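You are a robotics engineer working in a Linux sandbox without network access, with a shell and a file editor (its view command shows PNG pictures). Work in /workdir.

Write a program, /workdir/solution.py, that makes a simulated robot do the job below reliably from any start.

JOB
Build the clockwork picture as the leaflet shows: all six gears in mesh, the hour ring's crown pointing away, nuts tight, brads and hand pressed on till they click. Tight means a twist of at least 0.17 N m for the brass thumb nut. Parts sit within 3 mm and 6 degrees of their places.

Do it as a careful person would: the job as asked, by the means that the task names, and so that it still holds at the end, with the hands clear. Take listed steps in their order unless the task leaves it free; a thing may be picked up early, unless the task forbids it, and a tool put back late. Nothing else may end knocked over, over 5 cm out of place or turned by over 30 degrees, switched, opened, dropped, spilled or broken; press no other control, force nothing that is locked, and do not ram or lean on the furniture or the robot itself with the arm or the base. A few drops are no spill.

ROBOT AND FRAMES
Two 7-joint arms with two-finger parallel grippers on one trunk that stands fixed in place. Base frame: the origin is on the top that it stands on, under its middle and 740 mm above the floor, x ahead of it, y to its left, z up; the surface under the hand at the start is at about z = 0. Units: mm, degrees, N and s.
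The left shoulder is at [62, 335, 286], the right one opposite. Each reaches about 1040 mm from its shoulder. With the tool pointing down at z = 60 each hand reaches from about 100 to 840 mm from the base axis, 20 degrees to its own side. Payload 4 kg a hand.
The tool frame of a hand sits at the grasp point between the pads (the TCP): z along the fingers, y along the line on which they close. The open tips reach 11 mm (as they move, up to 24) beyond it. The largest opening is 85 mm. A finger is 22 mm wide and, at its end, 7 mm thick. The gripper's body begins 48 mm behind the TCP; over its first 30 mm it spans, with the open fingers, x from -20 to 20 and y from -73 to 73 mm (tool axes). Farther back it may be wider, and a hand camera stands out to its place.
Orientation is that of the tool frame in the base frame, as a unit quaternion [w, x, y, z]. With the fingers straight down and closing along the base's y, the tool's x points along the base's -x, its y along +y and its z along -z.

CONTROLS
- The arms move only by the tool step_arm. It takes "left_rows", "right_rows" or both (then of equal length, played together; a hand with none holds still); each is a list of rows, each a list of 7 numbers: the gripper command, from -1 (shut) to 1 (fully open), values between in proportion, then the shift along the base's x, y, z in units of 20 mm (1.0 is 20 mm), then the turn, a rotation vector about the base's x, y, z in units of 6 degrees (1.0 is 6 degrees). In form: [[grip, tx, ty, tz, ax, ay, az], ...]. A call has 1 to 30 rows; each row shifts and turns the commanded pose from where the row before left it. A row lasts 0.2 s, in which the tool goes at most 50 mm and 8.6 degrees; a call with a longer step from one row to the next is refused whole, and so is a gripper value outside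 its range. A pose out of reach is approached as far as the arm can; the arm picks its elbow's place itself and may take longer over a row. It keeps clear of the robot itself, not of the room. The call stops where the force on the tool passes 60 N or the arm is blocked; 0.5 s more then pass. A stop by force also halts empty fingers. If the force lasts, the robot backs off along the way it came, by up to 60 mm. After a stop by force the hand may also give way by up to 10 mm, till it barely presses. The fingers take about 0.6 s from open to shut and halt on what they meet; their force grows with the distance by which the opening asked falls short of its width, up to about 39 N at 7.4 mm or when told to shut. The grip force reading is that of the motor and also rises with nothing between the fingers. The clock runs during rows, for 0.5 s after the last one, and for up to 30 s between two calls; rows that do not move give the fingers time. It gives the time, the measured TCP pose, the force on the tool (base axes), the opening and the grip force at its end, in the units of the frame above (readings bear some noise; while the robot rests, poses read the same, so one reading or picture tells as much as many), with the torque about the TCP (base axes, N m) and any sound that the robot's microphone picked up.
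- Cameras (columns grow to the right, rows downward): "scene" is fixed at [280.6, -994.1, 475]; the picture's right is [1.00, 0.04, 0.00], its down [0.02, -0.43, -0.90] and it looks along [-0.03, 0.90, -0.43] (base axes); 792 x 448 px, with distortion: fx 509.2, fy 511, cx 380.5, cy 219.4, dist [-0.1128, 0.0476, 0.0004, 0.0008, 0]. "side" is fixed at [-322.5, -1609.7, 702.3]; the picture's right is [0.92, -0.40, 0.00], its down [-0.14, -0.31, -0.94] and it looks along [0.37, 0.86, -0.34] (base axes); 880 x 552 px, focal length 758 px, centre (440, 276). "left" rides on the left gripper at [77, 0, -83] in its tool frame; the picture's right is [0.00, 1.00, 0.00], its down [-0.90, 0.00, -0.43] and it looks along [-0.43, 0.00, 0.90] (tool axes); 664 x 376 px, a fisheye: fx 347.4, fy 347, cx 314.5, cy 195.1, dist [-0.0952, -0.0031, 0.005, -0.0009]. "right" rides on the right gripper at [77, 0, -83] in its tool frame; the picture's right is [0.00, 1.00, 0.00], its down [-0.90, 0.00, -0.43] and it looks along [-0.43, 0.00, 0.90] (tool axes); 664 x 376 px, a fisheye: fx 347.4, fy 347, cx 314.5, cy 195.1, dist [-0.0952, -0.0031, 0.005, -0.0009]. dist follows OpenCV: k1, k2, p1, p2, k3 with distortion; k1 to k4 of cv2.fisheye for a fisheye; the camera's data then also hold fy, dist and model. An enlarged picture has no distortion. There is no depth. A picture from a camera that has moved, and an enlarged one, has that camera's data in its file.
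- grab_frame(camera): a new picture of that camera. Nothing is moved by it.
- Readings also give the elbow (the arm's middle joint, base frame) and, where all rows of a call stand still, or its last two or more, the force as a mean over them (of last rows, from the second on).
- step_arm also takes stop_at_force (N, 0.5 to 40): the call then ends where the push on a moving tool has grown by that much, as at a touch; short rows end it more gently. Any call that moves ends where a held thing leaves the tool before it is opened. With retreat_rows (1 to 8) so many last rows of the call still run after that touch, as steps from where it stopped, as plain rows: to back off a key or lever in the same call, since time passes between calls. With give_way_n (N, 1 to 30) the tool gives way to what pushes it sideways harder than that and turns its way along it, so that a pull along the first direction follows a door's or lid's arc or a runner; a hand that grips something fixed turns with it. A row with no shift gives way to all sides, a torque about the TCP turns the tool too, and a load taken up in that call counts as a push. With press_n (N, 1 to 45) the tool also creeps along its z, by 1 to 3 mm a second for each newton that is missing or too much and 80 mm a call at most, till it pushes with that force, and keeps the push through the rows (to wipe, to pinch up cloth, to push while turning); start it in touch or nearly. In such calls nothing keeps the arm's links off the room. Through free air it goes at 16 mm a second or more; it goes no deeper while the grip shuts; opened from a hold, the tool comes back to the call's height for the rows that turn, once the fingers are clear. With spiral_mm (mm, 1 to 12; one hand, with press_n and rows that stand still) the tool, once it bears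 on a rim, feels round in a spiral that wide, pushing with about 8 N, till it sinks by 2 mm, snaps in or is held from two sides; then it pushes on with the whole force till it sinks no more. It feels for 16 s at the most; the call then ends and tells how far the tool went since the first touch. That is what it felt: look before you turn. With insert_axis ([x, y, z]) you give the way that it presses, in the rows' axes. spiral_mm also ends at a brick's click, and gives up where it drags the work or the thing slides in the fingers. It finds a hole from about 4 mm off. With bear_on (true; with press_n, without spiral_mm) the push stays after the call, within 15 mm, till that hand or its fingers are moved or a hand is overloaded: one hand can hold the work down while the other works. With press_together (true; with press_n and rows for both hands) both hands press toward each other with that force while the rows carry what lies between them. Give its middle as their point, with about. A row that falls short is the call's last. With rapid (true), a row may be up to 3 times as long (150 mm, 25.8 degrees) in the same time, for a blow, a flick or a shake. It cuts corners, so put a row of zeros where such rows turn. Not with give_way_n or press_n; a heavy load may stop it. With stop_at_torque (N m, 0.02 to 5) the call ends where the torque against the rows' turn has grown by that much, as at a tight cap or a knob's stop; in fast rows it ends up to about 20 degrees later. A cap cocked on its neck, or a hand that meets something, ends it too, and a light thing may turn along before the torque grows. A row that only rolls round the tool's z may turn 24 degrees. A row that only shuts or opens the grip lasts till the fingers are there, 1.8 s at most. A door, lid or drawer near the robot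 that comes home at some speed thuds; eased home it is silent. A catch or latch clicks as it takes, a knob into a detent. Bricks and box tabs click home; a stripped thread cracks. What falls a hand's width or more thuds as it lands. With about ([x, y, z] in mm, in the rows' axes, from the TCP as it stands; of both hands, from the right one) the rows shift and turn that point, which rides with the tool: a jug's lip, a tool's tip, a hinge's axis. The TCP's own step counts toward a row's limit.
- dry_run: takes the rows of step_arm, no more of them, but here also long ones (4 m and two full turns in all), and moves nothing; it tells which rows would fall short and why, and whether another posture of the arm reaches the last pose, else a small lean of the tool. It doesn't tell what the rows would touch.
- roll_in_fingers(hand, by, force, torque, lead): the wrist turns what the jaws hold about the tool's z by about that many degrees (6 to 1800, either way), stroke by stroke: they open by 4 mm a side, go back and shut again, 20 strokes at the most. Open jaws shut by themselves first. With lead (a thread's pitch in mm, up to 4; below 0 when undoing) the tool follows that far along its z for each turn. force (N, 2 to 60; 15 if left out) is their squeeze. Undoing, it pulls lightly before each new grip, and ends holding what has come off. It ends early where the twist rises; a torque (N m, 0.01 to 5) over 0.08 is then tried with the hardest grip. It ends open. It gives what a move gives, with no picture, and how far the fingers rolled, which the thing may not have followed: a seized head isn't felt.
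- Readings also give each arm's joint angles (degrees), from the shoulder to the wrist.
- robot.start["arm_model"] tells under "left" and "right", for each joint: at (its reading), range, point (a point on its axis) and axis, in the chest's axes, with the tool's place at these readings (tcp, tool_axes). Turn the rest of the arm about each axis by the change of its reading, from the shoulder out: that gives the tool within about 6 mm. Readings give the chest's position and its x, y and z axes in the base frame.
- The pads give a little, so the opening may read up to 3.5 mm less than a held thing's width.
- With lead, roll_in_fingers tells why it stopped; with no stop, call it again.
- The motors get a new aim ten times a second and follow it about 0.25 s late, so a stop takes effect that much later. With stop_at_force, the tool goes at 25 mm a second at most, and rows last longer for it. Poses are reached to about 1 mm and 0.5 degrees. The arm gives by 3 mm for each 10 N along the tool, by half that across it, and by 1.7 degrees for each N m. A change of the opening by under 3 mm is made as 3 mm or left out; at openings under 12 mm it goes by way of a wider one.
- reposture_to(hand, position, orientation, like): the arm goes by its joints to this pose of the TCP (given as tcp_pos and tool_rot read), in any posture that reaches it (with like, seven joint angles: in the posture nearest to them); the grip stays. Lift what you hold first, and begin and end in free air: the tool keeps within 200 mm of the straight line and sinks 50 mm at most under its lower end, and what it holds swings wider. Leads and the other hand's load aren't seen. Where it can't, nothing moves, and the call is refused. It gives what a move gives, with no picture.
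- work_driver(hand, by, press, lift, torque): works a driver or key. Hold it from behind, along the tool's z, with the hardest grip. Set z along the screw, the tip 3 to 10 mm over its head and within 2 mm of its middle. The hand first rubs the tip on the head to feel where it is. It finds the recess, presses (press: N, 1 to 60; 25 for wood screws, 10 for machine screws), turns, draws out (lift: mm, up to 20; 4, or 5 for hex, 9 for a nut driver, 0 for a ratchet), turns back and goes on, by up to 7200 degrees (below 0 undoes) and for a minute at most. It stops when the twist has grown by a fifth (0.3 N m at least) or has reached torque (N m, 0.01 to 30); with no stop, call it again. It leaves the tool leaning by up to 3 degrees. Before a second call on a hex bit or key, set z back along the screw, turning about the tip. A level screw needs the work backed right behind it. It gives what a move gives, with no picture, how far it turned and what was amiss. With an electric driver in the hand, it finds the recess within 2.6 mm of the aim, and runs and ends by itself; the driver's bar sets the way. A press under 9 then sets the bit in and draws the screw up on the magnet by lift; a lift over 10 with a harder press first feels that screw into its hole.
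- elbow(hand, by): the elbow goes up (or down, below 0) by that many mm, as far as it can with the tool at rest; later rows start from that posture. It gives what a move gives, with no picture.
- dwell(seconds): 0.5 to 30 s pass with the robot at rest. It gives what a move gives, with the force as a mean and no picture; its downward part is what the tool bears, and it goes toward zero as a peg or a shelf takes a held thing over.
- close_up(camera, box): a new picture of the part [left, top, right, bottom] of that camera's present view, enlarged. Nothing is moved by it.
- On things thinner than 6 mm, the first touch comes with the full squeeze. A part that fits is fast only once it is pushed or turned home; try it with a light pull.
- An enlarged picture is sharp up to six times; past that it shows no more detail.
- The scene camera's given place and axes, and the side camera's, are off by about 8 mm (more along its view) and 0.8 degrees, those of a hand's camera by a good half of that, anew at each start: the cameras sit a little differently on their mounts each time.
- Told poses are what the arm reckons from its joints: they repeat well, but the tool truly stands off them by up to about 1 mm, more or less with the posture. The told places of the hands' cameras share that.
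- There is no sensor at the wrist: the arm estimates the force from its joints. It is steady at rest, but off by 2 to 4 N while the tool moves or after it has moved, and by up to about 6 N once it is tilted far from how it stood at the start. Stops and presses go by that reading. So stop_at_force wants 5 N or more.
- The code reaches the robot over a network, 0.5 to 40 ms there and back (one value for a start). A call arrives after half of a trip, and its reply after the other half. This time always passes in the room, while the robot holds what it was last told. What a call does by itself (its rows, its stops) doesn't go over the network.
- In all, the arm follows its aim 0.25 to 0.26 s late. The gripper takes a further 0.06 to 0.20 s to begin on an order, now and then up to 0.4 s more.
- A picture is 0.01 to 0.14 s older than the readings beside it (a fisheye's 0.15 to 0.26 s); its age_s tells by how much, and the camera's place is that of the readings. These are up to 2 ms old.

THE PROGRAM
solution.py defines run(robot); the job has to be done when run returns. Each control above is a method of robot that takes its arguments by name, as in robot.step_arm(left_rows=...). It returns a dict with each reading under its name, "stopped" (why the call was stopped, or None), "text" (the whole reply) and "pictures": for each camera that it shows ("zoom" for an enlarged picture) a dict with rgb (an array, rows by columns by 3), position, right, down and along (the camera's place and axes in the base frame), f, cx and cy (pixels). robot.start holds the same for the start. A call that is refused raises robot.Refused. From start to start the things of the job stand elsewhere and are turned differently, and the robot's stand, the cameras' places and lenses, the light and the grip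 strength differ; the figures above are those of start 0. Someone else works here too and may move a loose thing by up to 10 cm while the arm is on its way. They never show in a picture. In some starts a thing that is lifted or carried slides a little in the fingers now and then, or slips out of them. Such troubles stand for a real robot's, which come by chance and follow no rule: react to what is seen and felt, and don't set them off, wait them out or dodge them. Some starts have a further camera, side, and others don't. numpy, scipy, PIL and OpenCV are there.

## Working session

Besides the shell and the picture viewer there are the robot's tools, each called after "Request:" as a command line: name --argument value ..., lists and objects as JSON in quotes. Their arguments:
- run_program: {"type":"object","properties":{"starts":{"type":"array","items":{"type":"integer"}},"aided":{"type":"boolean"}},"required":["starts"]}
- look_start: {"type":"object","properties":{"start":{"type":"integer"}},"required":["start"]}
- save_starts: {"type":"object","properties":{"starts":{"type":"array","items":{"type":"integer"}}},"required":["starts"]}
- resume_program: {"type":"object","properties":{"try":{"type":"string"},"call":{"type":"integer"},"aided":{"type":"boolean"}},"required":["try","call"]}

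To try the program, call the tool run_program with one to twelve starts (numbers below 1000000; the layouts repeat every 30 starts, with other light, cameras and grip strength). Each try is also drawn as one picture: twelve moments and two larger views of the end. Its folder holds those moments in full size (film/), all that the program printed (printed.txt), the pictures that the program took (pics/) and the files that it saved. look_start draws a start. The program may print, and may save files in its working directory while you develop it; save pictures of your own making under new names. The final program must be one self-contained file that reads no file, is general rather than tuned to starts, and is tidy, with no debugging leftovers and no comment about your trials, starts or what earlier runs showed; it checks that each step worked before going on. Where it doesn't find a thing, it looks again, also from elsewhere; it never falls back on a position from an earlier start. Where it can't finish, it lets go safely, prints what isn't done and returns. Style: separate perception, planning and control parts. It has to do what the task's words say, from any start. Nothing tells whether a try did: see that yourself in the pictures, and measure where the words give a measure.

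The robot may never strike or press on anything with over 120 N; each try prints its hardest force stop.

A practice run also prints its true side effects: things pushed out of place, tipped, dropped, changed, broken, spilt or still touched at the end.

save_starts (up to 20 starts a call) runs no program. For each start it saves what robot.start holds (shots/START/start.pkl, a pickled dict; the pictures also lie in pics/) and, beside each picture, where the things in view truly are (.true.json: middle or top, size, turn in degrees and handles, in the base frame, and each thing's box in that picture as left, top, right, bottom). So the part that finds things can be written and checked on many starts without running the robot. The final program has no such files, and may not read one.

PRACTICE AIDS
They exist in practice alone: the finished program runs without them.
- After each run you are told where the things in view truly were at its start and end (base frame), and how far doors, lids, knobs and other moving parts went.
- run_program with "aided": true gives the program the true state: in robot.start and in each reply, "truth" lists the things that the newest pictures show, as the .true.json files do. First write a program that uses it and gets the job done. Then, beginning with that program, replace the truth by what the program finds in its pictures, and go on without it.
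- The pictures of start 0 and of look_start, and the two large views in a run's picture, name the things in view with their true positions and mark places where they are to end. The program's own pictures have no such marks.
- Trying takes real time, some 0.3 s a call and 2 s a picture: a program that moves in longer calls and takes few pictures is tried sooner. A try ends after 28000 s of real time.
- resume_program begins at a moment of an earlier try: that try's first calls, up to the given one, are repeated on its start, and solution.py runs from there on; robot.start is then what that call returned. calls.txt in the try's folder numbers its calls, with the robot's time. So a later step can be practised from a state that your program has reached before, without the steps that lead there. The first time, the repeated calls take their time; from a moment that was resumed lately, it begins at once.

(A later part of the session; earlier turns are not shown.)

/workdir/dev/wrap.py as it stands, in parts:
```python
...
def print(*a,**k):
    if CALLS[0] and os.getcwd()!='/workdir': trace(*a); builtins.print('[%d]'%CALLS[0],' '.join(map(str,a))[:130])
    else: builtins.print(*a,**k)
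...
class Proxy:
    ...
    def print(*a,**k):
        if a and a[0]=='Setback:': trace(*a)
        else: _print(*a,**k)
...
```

```bash
cd /workdir && cmp solution.py dev/solution_v052.py && echo same && wc -l solution.py && python -c "import ast;ast.parse(open('solution.py').read());print('ok')" && grep -n "open(\|exec(\|pickle\|truth" solution.py | head; ls runs | tail -3; df -h /workdir | tail -1
```

```text
same
1958 solution.py
ok
051_start130
052_start182
052_start195
/dev/vda        252G  9.5G   72G  12% /
```

Request:
run_program --starts '[20,21,22,23,24,25,26,27,28,29]'

```text
start 20: the program ran to its end; ended at 1315 s after 507 calls; force stops 0; side effects: none; picture: runs/053_start20/film.png
truly, at the start (base frame, mm): largest brass gear middle [401.0, 146.0, 14.0], turned 157.0 degrees; large pewter gear middle [163.0, -289.0, 7.0], turned -7.0 degrees; smallest copper gear middle [179.0, 158.0, 7.0], turned 16.0 degrees; medium brass gear middle [382.0, -257.0, 7.0], turned 113.0 degrees; small pewter gear middle [367.0, -480.0, 7.0], turned 17.0 degrees; broad copper gear middle [198.0, -419.0, 7.0], turned -3.0 degrees; copper spacer middle [350.0, 315.0, 7.0], turned 24.0 degrees; copper spacer middle [254.0, 154.0, 7.0], turned 38.0 degrees; hour ring middle [265.0, 252.0, 12.0], turned 0.0 degrees; enamel brad middle [366.0, -380.0, 6.0], turned -82.0 degrees; enamel brad middle [251.0, -234.0, 6.0], turned 114.0 degrees; enamel brad middle [384.0, -422.0, 6.0], turned -110.0 degrees; enamel brad middle [161.0, -62.0, 6.0], turned 159.0 degrees; enamel brad middle [123.0, 142.0, 6.0], turned -104.0 degrees; brass thumb nut middle [353.0, 375.0, 7.0], turned 91.0 degrees; brass thumb nut middle [389.0, 286.0, 7.0],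 turned 100.0 degrees
truly, at the end (base frame, mm): largest brass gear middle [314.0, 23.0, 34.0], turned -123.0 degrees; large pewter gear middle [327.0, -34.0, 27.0], turned -57.0 degrees; smallest copper gear middle [291.0, -58.0, 27.0], turned 106.0 degrees; medium brass gear middle [282.0, -94.0, 27.0], turned 148.0 degrees; small pewter gear middle [320.0, -106.0, 27.0], turned -167.0 degrees; broad copper gear middle [346.0, -140.0, 27.0], turned 0.0 degrees; copper spacer middle [261.0, 23.0, 25.0], turned -6.0 degrees; hour ring middle [321.0, 23.0, 34.0], turned -90.0 degrees; enamel brad middle [326.0, -34.0, 40.0], turned 73.0 degrees; enamel brad middle [346.0, -140.0, 40.0], turned 45.0 degrees; enamel brad middle [291.0, -58.0, 40.0], turned 43.0 degrees; enamel brad middle [282.0, -94.0, 40.0], turned -120.0 degrees; enamel brad middle [320.0, -106.0, 40.0], turned -60.0 degrees; brass thumb nut middle [261.0, 23.0, 44.0], turned 77.0 degrees; brass thumb nut middle [367.0, 23.0, 44.0], turned 168.0 degrees; clock hand middle [329.0, 23.0, 47.0], turned -89.0 degrees
Setback: the left arm did not get there: stopped in row 5 (left hand): the held thing left the tool; the commanded pose is now the measured one
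Setback: the fingers missed the broad copper gear
Setback: the broad copper gear was not where it had been
The clockwork picture is built.

start 21: the program ran to its end; ended at 75 s after 33 calls; force stops 1, the hardest at 66 N; side effects: none; picture: runs/053_start21/film.png
truly, at the start (base frame, mm): largest brass gear middle [220.0, 369.0, 14.0], turned -60.0 degrees; large pewter gear middle [302.0, -84.0, 7.0], turned -163.0 degrees; smallest copper gear middle [748.0, 411.0, 7.0], turned -20.0 degrees; medium brass gear middle [86.0, 201.0, 7.0], turned -136.0 degrees; small pewter gear middle [-8.0, 101.0, 7.0], turned 92.0 degrees; broad copper gear middle [187.0, 98.0, 7.0], turned -113.0 degrees; copper spacer middle [333.0, 448.0, 7.0], turned -145.0 degrees; copper spacer middle [274.0, 469.0, 7.0], turned 126.0 degrees; hour ring middle [542.0, 450.0, 12.0], turned -45.0 degrees; enamel brad middle [153.0, -79.0, 6.0], turned 24.0 degrees; enamel brad middle [59.0, -153.0, 6.0], turned 143.0 degrees; enamel brad middle [127.0, 152.0, 6.0], turned -75.0 degrees; enamel brad middle [60.0, 44.0, 6.0], turned -2.0 degrees; enamel brad middle [653.0, 503.0, 6.0], turned -114.0 degrees; brass thumb nut middle [278.0, 298.0, 7.0], turned 137.0 degrees; brass thumb nut middle [412.0, 578.0, 7.0], turned 32.0 degrees
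truly, at the end (base frame, mm): largest brass gear middle [220.0, 369.0, 14.0], turned -60.0 degrees; large pewter gear middle [302.0, -84.0, 7.0], turned -163.0 degrees; smallest copper gear middle [748.0, 411.0, 7.0], turned -20.0 degrees; medium brass gear middle [86.0, 201.0, 7.0], turned -136.0 degrees; small pewter gear middle [-8.0, 101.0, 7.0], turned 92.0 degrees; broad copper gear middle [187.0, 98.0, 7.0], turned -113.0 degrees; copper spacer middle [333.0, 448.0, 7.0], turned -145.0 degrees; copper spacer middle [274.0, 469.0, 7.0], turned 126.0 degrees; hour ring middle [542.0, 450.0, 12.0], turned -45.0 degrees; enamel brad middle [153.0, -79.0, 6.0], turned 24.0 degrees; enamel brad middle [59.0, -153.0, 6.0], turned 143.0 degrees; enamel brad middle [127.0, 152.0, 6.0], turned -75.0 degrees; enamel brad middle [60.0, 44.0, 6.0], turned -2.0 degrees; enamel brad middle [653.0, 503.0, 6.0], turned -114.0 degrees; brass thumb nut middle [278.0, 298.0, 7.0], turned 137.0 degrees; brass thumb nut middle [412.0, 578.0, 7.0], turned 32.0 degrees
Setback: the right arm did not get there: stopped in row 4 (right hand): the arm was blocked (hand on something outside); the commanded pose is now the measured one
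Setback: the right arm did not get there: stopped in row 4 (right hand): the arm was blocked (hand on something outside); the commanded pose is now the measured one
Setback: the right arm did not get there: stopped in row 4 (right hand): the arm was blocked (hand on something outside); the commanded pose is now the measured one
Giving up: could not get the arms ready
Setback: the right arm did not get there: stopped in row 4 (right hand): the force on the tool passed its limit at 66 N (the readings are from after the stop); the commanded pose is now the measured one
Setback: the right arm did not get there: stopped in row 18 (right hand): the arm was blocked (hand on something outside); the commanded pose is now the measured one
Setback: the right arm did not get there: stopped in row 5 (right hand): the arm was blocked (hand on something outside); the commanded pose is now the measured one
Giving up: could not take the hands clear
Not done: largest brass gear, large pewter gear, smallest copper gear, medium brass gear, small pewter gear, broad copper gear, enamel brad, enamel brad, enamel brad, enamel brad, enamel brad, copper spacer, copper spacer, hour ring, brass thumb nut, brass thumb nut, clock hand

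start 22: the program ran to its end; ended at 1444 s after 498 calls; force stops 0; side effects: none; picture: runs/053_start22/film.png
truly, at the start (base frame, mm): largest brass gear middle [472.0, 148.0, 14.0], turned -15.0 degrees; large pewter gear middle [250.0, -419.0, 7.0], turned 132.0 degrees; smallest copper gear middle [400.0, 274.0, 7.0], turned -151.0 degrees; medium brass gear middle [215.0, -226.0, 7.0], turned 176.0 degrees; small pewter gear middle [94.0, -72.0, 7.0], turned -98.0 degrees; broad copper gear middle [270.0, -307.0, 7.0], turned 14.0 degrees; copper spacer middle [210.0, 128.0, 7.0], turned -124.0 degrees; copper spacer middle [247.0, 119.0, 7.0], turned 6.0 degrees; hour ring middle [223.0, 253.0, 12.0], turned 6.0 degrees; enamel brad middle [158.0, -192.0, 6.0], turned -159.0 degrees; enamel brad middle [-6.0, -282.0, 6.0], turned -3.0 degrees; enamel brad middle [44.0, -131.0, 6.0], turned 162.0 degrees; enamel brad middle [146.0, -12.0, 6.0], turned -51.0 degrees; enamel brad middle [395.0, 34.0, 6.0], turned -175.0 degrees; brass thumb nut middle [343.0, 128.0, 7.0], turned -76.0 degrees; brass thumb nut middle [93.0, 196.0, 7.0], turned -8.0 degrees
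truly, at the end (base frame, mm): largest brass gear middle [265.0, 22.0, 34.0], turned 52.0 degrees; large pewter gear middle [277.0, -34.0, 27.0], turned 7.0 degrees; smallest copper gear middle [242.0, -59.0, 27.0], turned -149.0 degrees; medium brass gear middle [233.0, -95.0, 27.0], turned -138.0 degrees; small pewter gear middle [270.0, -107.0, 27.0], turned -72.0 degrees; broad copper gear middle [297.0, -141.0, 27.0], turned 110.0 degrees; copper spacer middle [317.0, 22.0, 25.0], turned -78.0 degrees; copper spacer middle [212.0, 23.0, 25.0], turned -82.0 degrees; hour ring middle [271.0, 23.0, 34.0], turned -90.0 degrees; enamel brad middle [232.0, -95.0, 40.0], turned 150.0 degrees; enamel brad middle [297.0, -141.0, 40.0], turned 45.0 degrees; enamel brad middle [242.0, -59.0, 40.0], turned -150.0 degrees; enamel brad middle [270.0, -107.0, 40.0], turned 30.0 degrees; enamel brad middle [277.0, -34.0, 40.0], turned -75.0 degrees; brass thumb nut middle [212.0, 22.0, 44.0], turned -63.0 degrees; brass thumb nut middle [318.0, 22.0, 44.0], turned 45.0 degrees
Setback: the left arm did not get there: it fell short
Setback: the enamel brad is out of reach
Setback: the left arm has no clear way
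Setback: the left arm has no clear way
Setback: the left arm has no clear way
Setback: the left arm has no clear way
Setback: the left arm has no clear way
Setback: the left arm has no clear way
Setback: the fingers missed the brass thumb nut
Setback: the brass thumb nut was not where it had been
The clockwork picture is built.

start 23: the program ran to its end; ended at 1266 s after 478 calls; force stops 0; side effects: none; picture: runs/053_start23/film.png
truly, at the start (base frame, mm): largest brass gear middle [537.0, 303.0, 14.0], turned -1.0 degrees; large pewter gear middle [141.0, -158.0, 7.0], turned -93.0 degrees; smallest copper gear middle [337.0, 184.0, 7.0], turned -3.0 degrees; medium brass gear middle [282.0, -173.0, 7.0], turned 170.0 degrees; small pewter gear middle [171.0, -362.0, 7.0], turned 145.0 degrees; broad copper gear middle [353.0, -181.0, 7.0], turned 88.0 degrees; copper spacer middle [155.0, -28.0, 7.0], turned 110.0 degrees; copper spacer middle [78.0, 196.0, 7.0], turned 42.0 degrees; hour ring middle [265.0, 302.0, 12.0], turned 0.0 degrees; enamel brad middle [347.0, -463.0, 6.0], turned -79.0 degrees; enamel brad middle [412.0, -181.0, 6.0], turned 67.0 degrees; enamel brad middle [399.0, -459.0, 6.0], turned -115.0 degrees; enamel brad middle [225.0, -188.0, 6.0], turned 154.0 degrees; enamel brad middle [350.0, 278.0, 6.0], turned -134.0 degrees; brass thumb nut middle [418.0, 172.0, 7.0], turned -123.0 degrees; brass thumb nut middle [245.0, 430.0, 7.0], turned -153.0 degrees
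truly, at the end (base frame, mm): largest brass gear middle [315.0, 73.0, 34.0], turned -21.0 degrees; large pewter gear middle [327.0, 16.0, 27.0], turned 29.0 degrees; smallest copper gear middle [292.0, -9.0, 27.0], turned 60.0 degrees; medium brass gear middle [282.0, -44.0, 27.0], turned -82.0 degrees; small pewter gear middle [320.0, -57.0, 27.0], turned 41.0 degrees; broad copper gear middle [347.0, -90.0, 27.0], turned -157.0 degrees; copper spacer middle [368.0, 73.0, 25.0], turned 171.0 degrees; copper spacer middle [261.0, 73.0, 25.0], turned 78.0 degrees; hour ring middle [322.0, 73.0, 34.0], turned -90.0 degrees; enamel brad middle [327.0, 16.0, 40.0], turned 15.0 degrees; enamel brad middle [282.0, -44.0, 40.0], turned -150.0 degrees; enamel brad middle [292.0, -9.0, 40.0], turned 75.0 degrees; enamel brad middle [320.0, -57.0, 40.0], turned 120.0 degrees; enamel brad middle [347.0, -90.0, 40.0], turned 150.0 degrees; brass thumb nut middle [367.0, 73.0, 44.0], turned -57.0 degrees; brass thumb nut middle [261.0, 72.0, 44.0], turned 77.0 degrees
The clockwork picture is built.

start 24: the program ran to its end; ended at 1516 s after 569 calls; force stops 0; side effects: none; picture: runs/053_start24/film.png
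truly, at the start (base frame, mm): largest brass gear middle [280.0, 309.0, 14.0], turned -75.0 degrees; large pewter gear middle [184.0, -406.0, 7.0], turned 7.0 degrees; smallest copper gear middle [62.0, 167.0, 7.0], turned 165.0 degrees; medium brass gear middle [3.0, -244.0, 7.0], turned 27.0 degrees; small pewter gear middle [346.0, 178.0, 7.0], turned -41.0 degrees; broad copper gear middle [470.0, -178.0, 7.0], turned 167.0 degrees; copper spacer middle [108.0, 169.0, 7.0], turned -80.0 degrees; copper spacer middle [249.0, 556.0, 7.0], turned -179.0 degrees; hour ring middle [165.0, 402.0, 12.0], turned 0.0 degrees; enamel brad middle [246.0, -112.0, 6.0], turned 75.0 degrees; enamel brad middle [198.0, -154.0, 6.0], turned 95.0 degrees; enamel brad middle [14.0, -103.0, 6.0], turned -1.0 degrees; enamel brad middle [353.0, 85.0, 6.0], turned -76.0 degrees; enamel brad middle [362.0, 492.0, 6.0], turned 1.0 degrees; brass thumb nut middle [305.0, 453.0, 7.0], turned -157.0 degrees; brass thumb nut middle [293.0, 403.0, 7.0], turned 16.0 degrees
truly, at the end (base frame, mm): largest brass gear middle [216.0, 172.0, 34.0], turned 169.0 degrees; large pewter gear middle [228.0, 116.0, 27.0], turned -142.0 degrees; smallest copper gear middle [192.0, 91.0, 27.0], turned 83.0 degrees; medium brass gear middle [183.0, 55.0, 27.0], turned -124.0 degrees; small pewter gear middle [221.0, 43.0, 27.0], turned -29.0 degrees; broad copper gear middle [247.0, 10.0, 27.0], turned -59.0 degrees; copper spacer middle [268.0, 173.0, 25.0], turned -61.0 degrees; copper spacer middle [163.0, 172.0, 25.0], turned -41.0 degrees; hour ring middle [221.0, 173.0, 34.0], turned -90.0 degrees; enamel brad middle [183.0, 55.0, 40.0], turned -44.0 degrees; enamel brad middle [221.0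, 43.0, 40.0], turned -166.0 degrees; enamel brad middle [247.0, 9.0, 40.0], turned -29.0 degrees; enamel brad middle [227.0, 116.0, 40.0], turned 46.0 degrees; enamel brad middle [192.0, 91.0, 40.0], turned -165.0 degrees; brass thumb nut middle [268.0, 173.0, 44.0], turned 167.0 degrees; brass thumb nut middle [162.0, 172.0, 44.0], turned 167.0 degrees
Setback: the right arm did not get there: stopped in row 6 (right hand): the held thing left the tool; the commanded pose is now the measured one
Setback: the hour ring has moved
The clockwork picture is built.

start 25: the program ran to its end; ended at 1335 s after 492 calls; force stops 0; side effects: none; picture: runs/053_start25/film.png
truly, at the start (base frame, mm): largest brass gear middle [147.0, 219.0, 14.0], turned 156.0 degrees; large pewter gear middle [277.0, -330.0, 7.0], turned -156.0 degrees; smallest copper gear middle [495.0, 450.0, 7.0], turned -65.0 degrees; medium brass gear middle [344.0, -192.0, 7.0], turned 44.0 degrees; small pewter gear middle [187.0, -85.0, 7.0], turned 88.0 degrees; broad copper gear middle [517.0, -386.0, 7.0], turned 105.0 degrees; copper spacer middle [262.0, 418.0, 7.0], turned -52.0 degrees; copper spacer middle [422.0, 368.0, 7.0], turned 104.0 degrees; hour ring middle [270.0, 303.0, 12.0], turned 5.0 degrees; enamel brad middle [513.0, -173.0, 6.0], turned 85.0 degrees; enamel brad middle [149.0, -241.0, 6.0], turned -160.0 degrees; enamel brad middle [459.0, -234.0, 6.0], turned -137.0 degrees; enamel brad middle [174.0, -406.0, 6.0], turned 49.0 degrees; enamel brad middle [139.0, 34.0, 6.0], turned -133.0 degrees; brass thumb nut middle [437.0, -60.0, 7.0], turned 160.0 degrees; brass thumb nut middle [499.0, 380.0, 7.0], turned -172.0 degrees
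truly, at the end (base frame, mm): largest brass gear middle [316.0, 72.0, 34.0], turned -153.0 degrees; large pewter gear middle [328.0, 16.0, 27.0], turned -25.0 degrees; smallest copper gear middle [292.0, -8.0, 27.0], turned 125.0 degrees; medium brass gear middle [283.0, -44.0, 27.0], turned -25.0 degrees; small pewter gear middle [321.0, -57.0, 27.0], turned 6.0 degrees; broad copper gear middle [347.0, -90.0, 27.0], turned -108.0 degrees; copper spacer middle [262.0, 73.0, 25.0], turned 177.0 degrees; copper spacer middle [369.0, 72.0, 25.0], turned -148.0 degrees; hour ring middle [322.0, 73.0, 34.0], turned -90.0 degrees; enamel brad middle [321.0, -57.0, 40.0], turned 178.0 degrees; enamel brad middle [283.0, -44.0, 40.0], turned 135.0 degrees; enamel brad middle [293.0, -9.0, 40.0], turned 0.0 degrees; enamel brad middle [347.0, -91.0, 40.0], turned 60.0 degrees; enamel brad middle [328.0, 16.0, 40.0], turned 15.0 degrees; brass thumb nut middle [263.0, 73.0, 44.0], turned -89.0 degrees; brass thumb nut middle [369.0, 72.0, 44.0], turned -136.0 degrees
The clockwork picture is built.

start 26: the program ran to its end; ended at 1443 s after 536 calls; force stops 0; side effects: none; picture: runs/053_start26/film.png
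truly, at the start (base frame, mm): largest brass gear middle [479.0, 278.0, 14.0], turned 81.0 degrees; large pewter gear middle [154.0, -248.0, 7.0], turned -135.0 degrees; smallest copper gear middle [202.0, 189.0, 7.0], turned 36.0 degrees; medium brass gear middle [431.0, -215.0, 7.0], turned 86.0 degrees; small pewter gear middle [146.0, -42.0, 7.0], turned 65.0 degrees; broad copper gear middle [252.0, -243.0, 7.0], turned -105.0 degrees; copper spacer middle [443.0, 114.0, 7.0], turned -174.0 degrees; copper spacer middle [151.0, 110.0, 7.0], turned 117.0 degrees; hour ring middle [265.0, 302.0, 12.0], turned 0.0 degrees; enamel brad middle [424.0, -280.0, 6.0], turned -45.0 degrees; enamel brad middle [344.0, -236.0, 6.0], turned -123.0 degrees; enamel brad middle [418.0, -367.0, 6.0], turned 74.0 degrees; enamel brad middle [51.0, -225.0, 6.0], turned 52.0 degrees; enamel brad middle [435.0, 434.0, 6.0], turned -9.0 degrees; brass thumb nut middle [430.0, -63.0, 7.0], turned -92.0 degrees; brass thumb nut middle [401.0, 307.0, 7.0], turned -13.0 degrees
truly, at the end (base frame, mm): largest brass gear middle [315.0, 72.0, 34.0], turned 132.0 degrees; large pewter gear middle [327.0, 15.0, 27.0], turned 178.0 degrees; smallest copper gear middle [292.0, -10.0, 27.0], turned 122.0 degrees; medium brass gear middle [283.0, -45.0, 27.0], turned 158.0 degrees; small pewter gear middle [320.0, -58.0, 27.0], turned -29.0 degrees; broad copper gear middle [347.0, -92.0, 27.0], turned -57.0 degrees; copper spacer middle [368.0, 71.0, 25.0], turned -36.0 degrees; copper spacer middle [262.0, 71.0, 25.0], turned -78.0 degrees; hour ring middle [322.0, 71.0, 34.0], turned -90.0 degrees; enamel brad middle [327.0, 15.0, 40.0], turned 105.0 degrees; enamel brad middle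 [283.0, -45.0, 40.0], turned -14.0 degrees; enamel brad middle [347.0, -91.0, 40.0], turned -15.0 degrees; enamel brad middle [321.0, -58.0, 40.0], turned -90.0 degrees; enamel brad middle [292.0, -10.0, 40.0], turned -150.0 degrees; brass thumb nut middle [262.0, 71.0, 44.0], turned -27.0 degrees; brass thumb nut middle [368.0, 72.0, 44.0], turned 48.0 degrees
Setback: the fingers missed the medium brass gear
Setback: the medium brass gear was not where it had been
Setback: the right arm did not get there: stopped in row 14 (right hand): the held thing left the tool; the commanded pose is now the measured one
Setback: the right arm did not get there: stopped in row 5 (right hand): the held thing left the tool; the commanded pose is now the measured one
The clockwork picture is built.

start 27: the program ran to its end; ended at 1271 s after 463 calls; force stops 0; side effects: none; picture: runs/053_start27/film.png
truly, at the start (base frame, mm): largest brass gear middle [451.0, 133.0, 14.0], turned 103.0 degrees; large pewter gear middle [280.0, -284.0, 7.0], turned -80.0 degrees; smallest copper gear middle [453.0, 231.0, 7.0], turned 110.0 degrees; medium brass gear middle [123.0, -257.0, 7.0], turned 97.0 degrees; small pewter gear middle [508.0, -391.0, 7.0], turned 56.0 degrees; broad copper gear middle [408.0, -290.0, 7.0], turned 74.0 degrees; copper spacer middle [274.0, 204.0, 7.0], turned -39.0 degrees; copper spacer middle [451.0, 424.0, 7.0], turned -144.0 degrees; hour ring middle [265.0, 302.0, 12.0], turned 0.0 degrees; enamel brad middle [266.0, -182.0, 6.0], turned -54.0 degrees; enamel brad middle [175.0, -141.0, 6.0], turned -174.0 degrees; enamel brad middle [187.0, -281.0, 6.0], turned -161.0 degrees; enamel brad middle [153.0, -13.0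, 6.0], turned 89.0 degrees; enamel brad middle [184.0, 125.0, 6.0], turned 150.0 degrees; brass thumb nut middle [451.0, -6.0, 7.0], turned 83.0 degrees; brass thumb nut middle [395.0, 228.0, 7.0], turned 44.0 degrees
truly, at the end (base frame, mm): largest brass gear middle [314.0, 72.0, 34.0], turned 108.0 degrees; large pewter gear middle [327.0, 15.0, 27.0], turned -95.0 degrees; smallest copper gear middle [291.0, -10.0, 27.0], turned -73.0 degrees; medium brass gear middle [282.0, -46.0, 27.0], turned 15.0 degrees; small pewter gear middle [320.0, -58.0, 27.0], turned -131.0 degrees; broad copper gear middle [347.0, -92.0, 27.0], turned -161.0 degrees; copper spacer middle [261.0, 71.0, 25.0], turned 170.0 degrees; copper spacer middle [368.0, 72.0, 25.0], turned -66.0 degrees; hour ring middle [321.0, 71.0, 34.0], turned -90.0 degrees; enamel brad middle [320.0, -57.0, 40.0], turned -180.0 degrees; enamel brad middle [282.0, -45.0, 40.0], turned -75.0 degrees; enamel brad middle [347.0, -91.0, 40.0], turned 180.0 degrees; enamel brad middle [326.0, 15.0, 40.0], turned 16.0 degrees; enamel brad middle [291.0, -10.0, 40.0], turned 105.0 degrees; brass thumb nut middle [261.0, 71.0, 44.0], turned 179.0 degrees; brass thumb nut middle [367.0, 72.0, 44.0], turned 125.0 degrees
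The clockwork picture is built.

start 28: the program ran to its end; ended at 1433 s after 548 calls; force stops 0; side effects: none; picture: runs/053_start28/film.png
truly, at the start (base frame, mm): largest brass gear middle [401.0, 242.0, 14.0], turned -107.0 degrees; large pewter gear middle [166.0, -40.0, 7.0], turned -45.0 degrees; smallest copper gear middle [372.0, 375.0, 7.0], turned 5.0 degrees; medium brass gear middle [414.0, -238.0, 7.0], turned -132.0 degrees; small pewter gear middle [267.0, -159.0, 7.0], turned 90.0 degrees; broad copper gear middle [310.0, -292.0, 7.0], turned 56.0 degrees; copper spacer middle [146.0, 58.0, 7.0], turned -77.0 degrees; copper spacer middle [273.0, 451.0, 7.0], turned -48.0 degrees; hour ring middle [265.0, 352.0, 12.0], turned 0.0 degrees; enamel brad middle [349.0, -199.0, 6.0], turned 141.0 degrees; enamel brad middle [583.0, -170.0, 6.0], turned -174.0 degrees; enamel brad middle [231.0, -109.0, 6.0], turned 35.0 degrees; enamel brad middle [199.0, -183.0, 6.0], turned -139.0 degrees; enamel brad middle [426.0, 386.0, 6.0], turned 69.0 degrees; brass thumb nut middle [95.0, 124.0, 7.0], turned -103.0 degrees; brass thumb nut middle [145.0, 272.0, 7.0], turned -90.0 degrees
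truly, at the end (base frame, mm): largest brass gear middle [316.0, 123.0, 34.0], turned -18.0 degrees; large pewter gear middle [328.0, 66.0, 27.0], turned 63.0 degrees; smallest copper gear middle [292.0, 41.0, 27.0], turned -32.0 degrees; medium brass gear middle [283.0, 6.0, 27.0], turned -67.0 degrees; small pewter gear middle [321.0, -7.0, 27.0], turned -156.0 degrees; broad copper gear middle [347.0, -41.0, 27.0], turned 171.0 degrees; copper spacer middle [369.0, 122.0, 25.0], turned -32.0 degrees; copper spacer middle [263.0, 123.0, 25.0], turned 139.0 degrees; hour ring middle [322.0, 123.0, 34.0], turned -90.0 degrees; enamel brad middle [328.0, 66.0, 40.0], turned -60.0 degrees; enamel brad middle [347.0, -41.0, 40.0], turned -165.0 degrees; enamel brad middle [283.0, 6.0, 40.0], turned 60.0 degrees; enamel brad middle [320.0, -7.0, 40.0], turned 149.0 degrees; enamel brad middle [292.0, 41.0, 40.0], turned -90.0 degrees; brass thumb nut middle [369.0, 122.0, 44.0], turned 176.0 degrees; brass thumb nut middle [263.0, 123.0, 44.0], turned -44.0 degrees
Setback: the fingers missed the smallest copper gear
Setback: the smallest copper gear was not where it had been
Setback: the right arm did not get there: stopped in row 5 (right hand): the held thing left the tool; the commanded pose is now the measured one
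The clockwork picture is built.

start 29: the program ran to its end; ended at 70 s after 31 calls; force stops 2, the hardest at 70 N; side effects: none; picture: runs/053_start29/film.png
truly, at the start (base frame, mm): largest brass gear middle [225.0, -42.0, 14.0], turned -152.0 degrees; large pewter gear middle [421.0, -642.0, 7.0], turned -178.0 degrees; smallest copper gear middle [42.0, 71.0, 7.0], turned -50.0 degrees; medium brass gear middle [556.0, -748.0, 7.0], turned 48.0 degrees; small pewter gear middle [797.0, -318.0, 7.0], turned 149.0 degrees; broad copper gear middle [254.0, -402.0, 7.0], turned -115.0 degrees; copper spacer middle [228.0, -289.0, 7.0], turned -10.0 degrees; copper spacer middle [247.0, -138.0, 7.0], turned 5.0 degrees; hour ring middle [116.0, -94.0, 12.0], turned 45.0 degrees; enamel brad middle [553.0, -284.0, 6.0], turned -17.0 degrees; enamel brad middle [320.0, -494.0, 6.0], turned -174.0 degrees; enamel brad middle [502.0, -506.0, 6.0], turned -19.0 degrees; enamel brad middle [659.0, -382.0, 6.0], turned -56.0 degrees; enamel brad middle [129.0, 23.0, 6.0], turned 166.0 degrees; brass thumb nut middle [197.0, 125.0, 7.0], turned 168.0 degrees; brass thumb nut middle [142.0, 72.0, 7.0], turned -156.0 degrees
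truly, at the end (base frame, mm): largest brass gear middle [225.0, -42.0, 14.0], turned -152.0 degrees; large pewter gear middle [421.0, -642.0, 7.0], turned -178.0 degrees; smallest copper gear middle [42.0, 71.0, 7.0], turned -50.0 degrees; medium brass gear middle [556.0, -748.0, 7.0], turned 48.0 degrees; small pewter gear middle [797.0, -318.0, 7.0], turned 149.0 degrees; broad copper gear middle [254.0, -402.0, 7.0], turned -115.0 degrees; copper spacer middle [228.0, -289.0, 7.0], turned -10.0 degrees; copper spacer middle [247.0, -138.0, 7.0], turned 5.0 degrees; hour ring middle [116.0, -94.0, 12.0], turned 45.0 degrees; enamel brad middle [553.0, -284.0, 6.0], turned -17.0 degrees; enamel brad middle [320.0, -494.0, 6.0], turned -174.0 degrees; enamel brad middle [502.0, -506.0, 6.0], turned -19.0 degrees; enamel brad middle [659.0, -382.0, 6.0], turned -56.0 degrees; enamel brad middle [129.0, 23.0, 6.0], turned 166.0 degrees; brass thumb nut middle [197.0, 125.0, 7.0], turned 168.0 degrees; brass thumb nut middle [142.0, 72.0, 7.0], turned -156.0 degrees
Setback: the left arm did not get there: stopped in row 3 (left hand): the arm was blocked (hand on something outside); the commanded pose is now the measured one
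Setback: the left arm did not get there: stopped in row 4 (left hand): the arm was blocked; the commanded pose is now the measured one
Setback: the left arm did not get there: stopped in row 15 (left hand): the arm was blocked (hand on something outside); the commanded pose is now the measured one
Giving up: could not get the arms ready
Setback: the left arm did not get there: stopped in row 4 (left hand): the arm was blocked; the commanded pose is now the measured one
Setback: the left arm did not get there: stopped in row 5 (left hand): the arm was blocked (hand on something outside); the commanded pose is now the measured one
Setback: the left arm did not get there: stopped in row 4 (left hand): the force on the tool passed its limit at 70 N (the readings are from after the stop); the commanded pose is now the measured one
Giving up: could not take the hands clear
Not done: largest brass gear, large pewter gear, smallest copper gear, medium brass gear, small pewter gear, broad copper gear, enamel brad, enamel brad, enamel brad, enamel brad, enamel brad, copper spacer, copper spacer, hour ring, brass thumb nut, brass thumb nut, clock hand
```

View /workdir/runs/053_start21/film.png

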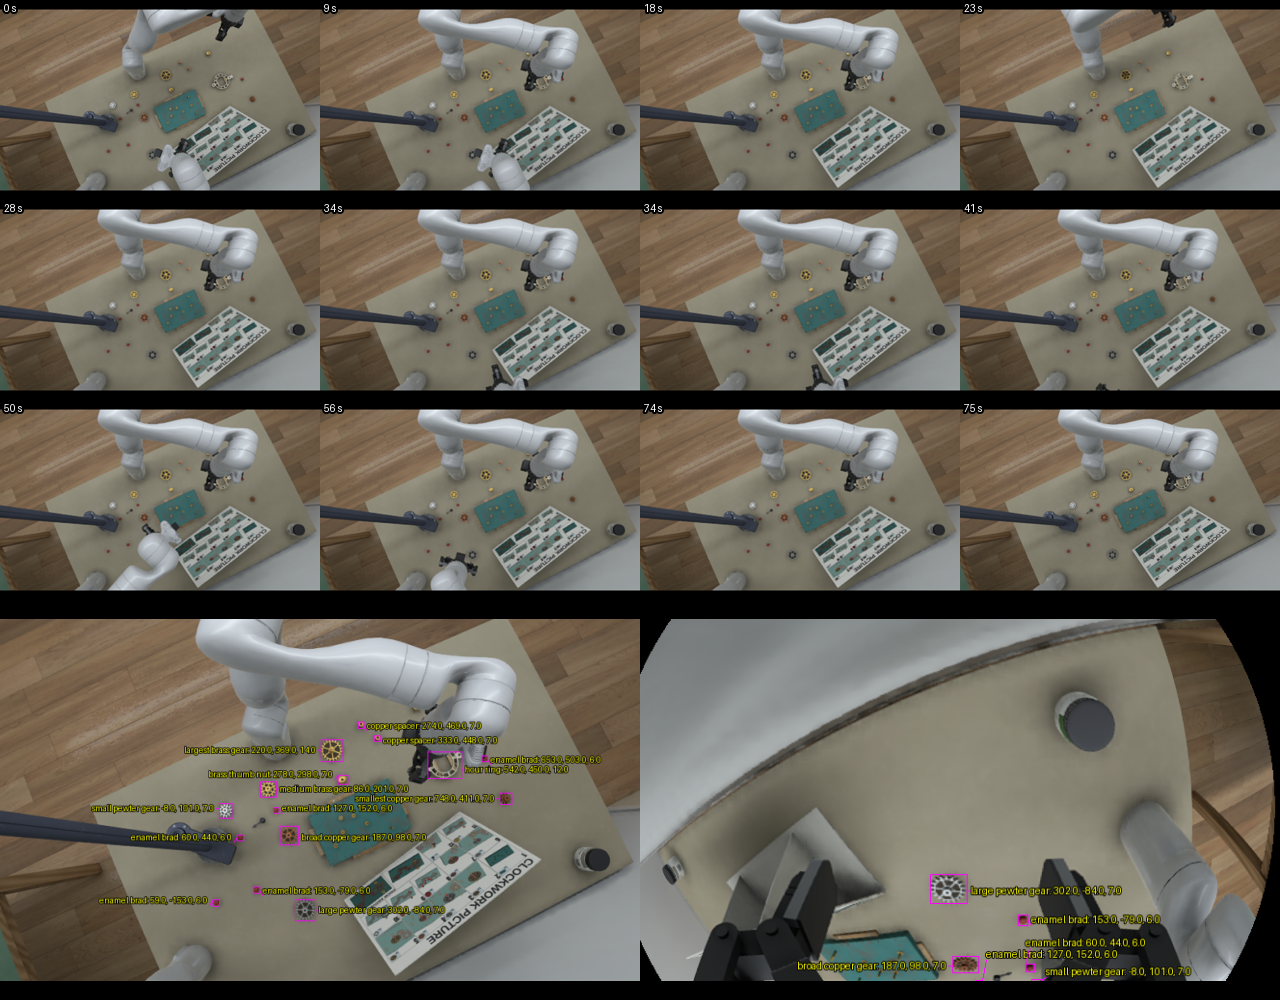

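View /workdir/runs/053_start29/film.png

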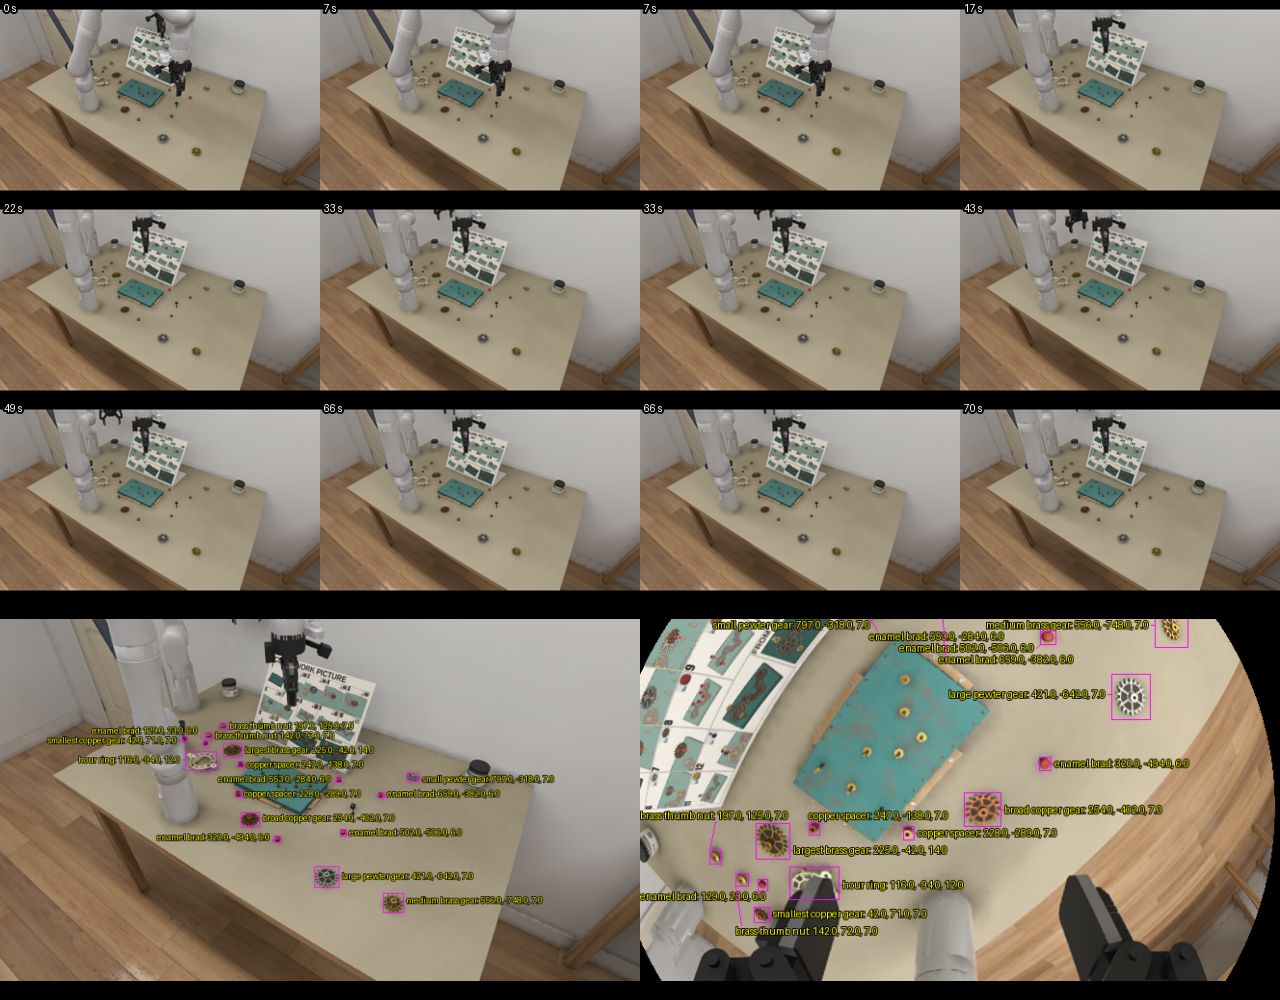

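```bash
cd /workdir && ls src dev && wc -l src/*.py && ls runs/053_start21 runs/053_start21/pics runs/053_start21/film; cat runs/053_start21/calls.txt | cut -c1-220 | head -40
```

```text
dev:
__pycache__
ba0.py
ba1.py
ba2.py
build.py
ends.py
flips_solution.py
leaf.py
lib0.py
meas.py
meas2.py
meas3.py
meas4.py
mont.py
obs.pkl
off.py
ringheld.pkl
rows.pkl
solution_v030.py
solution_v039.py
solution_v044.py
solution_v051.py
solution_v052.py
src_v025
src_v027
src_v030
src_v036
src_v045
src_v052
sub.py
t1.py
t10.py
t11.py
t12.py
t13.py
t14.py
t15.py
t16.py
t17.py
t18.py
t19.py
t2.py
t20.py
t21.py
t22.py
t23.py
t24.py
t25.py
t26.py
t27.py
t3.py
t3b.py
t4.py
t5.py
t6.py
t7.py
t8.py
t9.py
tl.py
wrap.py
x.pkl

src:
a_geometry.py
b_kit.py
c_view.py
d_scene.py
e_reach.py
f_plan.py
g_control.py
h_job.py
  119 src/a_geometry.py
  199 src/b_kit.py
  315 src/c_view.py
  186 src/d_scene.py
   76 src/e_reach.py
  397 src/f_plan.py
  166 src/g_control.py
  521 src/h_job.py
 1979 total
runs/053_start21:
calls.txt
film
film.png
pics
printed.txt
solution.py

runs/053_start21/film:
00_0s.png
01_9s.png
02_18s.png
03_23s.png
04_28s.png
05_34s.png
06_34s.png
07_41s.png
08_50s.png
09_56s.png
10_74s.png
11_75s.png

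runs/053_start21/pics:
000_left.json
000_left.png
000_right.json
000_right.png
000_scene.json
000_scene.png
000_side.json
000_side.png
001_left.json
001_left.png
002_right.json
002_right.png
021_right.json
021_right.png
024_right.json
024_right.png
028_right.json
028_right.png
030_right.json
030_right.png
033_right.json
033_right.png
037_right.json
037_right.png
039_right.json
039_right.png
1 0.1 s grab_frame
2 0.1 s grab_frame
3 1.7 s step_arm
4 9.2 s reposture_to
5 10.5 s step_arm
6 17.9 s reposture_to
7 20.4 s step_arm
8 21.7 s step_arm
9 23.1 s step_arm
10 24.9 s reposture_to
11 26.1 s reposture_to
12 27.3 s step_arm
13 28.1 s reposture_to
14 29.2 s reposture_to
15 30.4 s step_arm
16 31.7 s step_arm
17 31.7 s grab_frame
18 34.3 s step_arm
19 34.3 s grab_frame
20 40.9 s step_arm
21 41.6 s step_arm
22 41.6 s grab_frame
23 43.9 s step_arm
24 44.0 s grab_frame
25 49.9 s step_arm
26 49.9 s grab_frame
27 56.5 s step_arm
28 57.2 s step_arm
29 57.2 s grab_frame
30 59.6 s step_arm
31 59.6 s grab_frame
32 73.9 s step_arm
33 75.3 s step_arm
```

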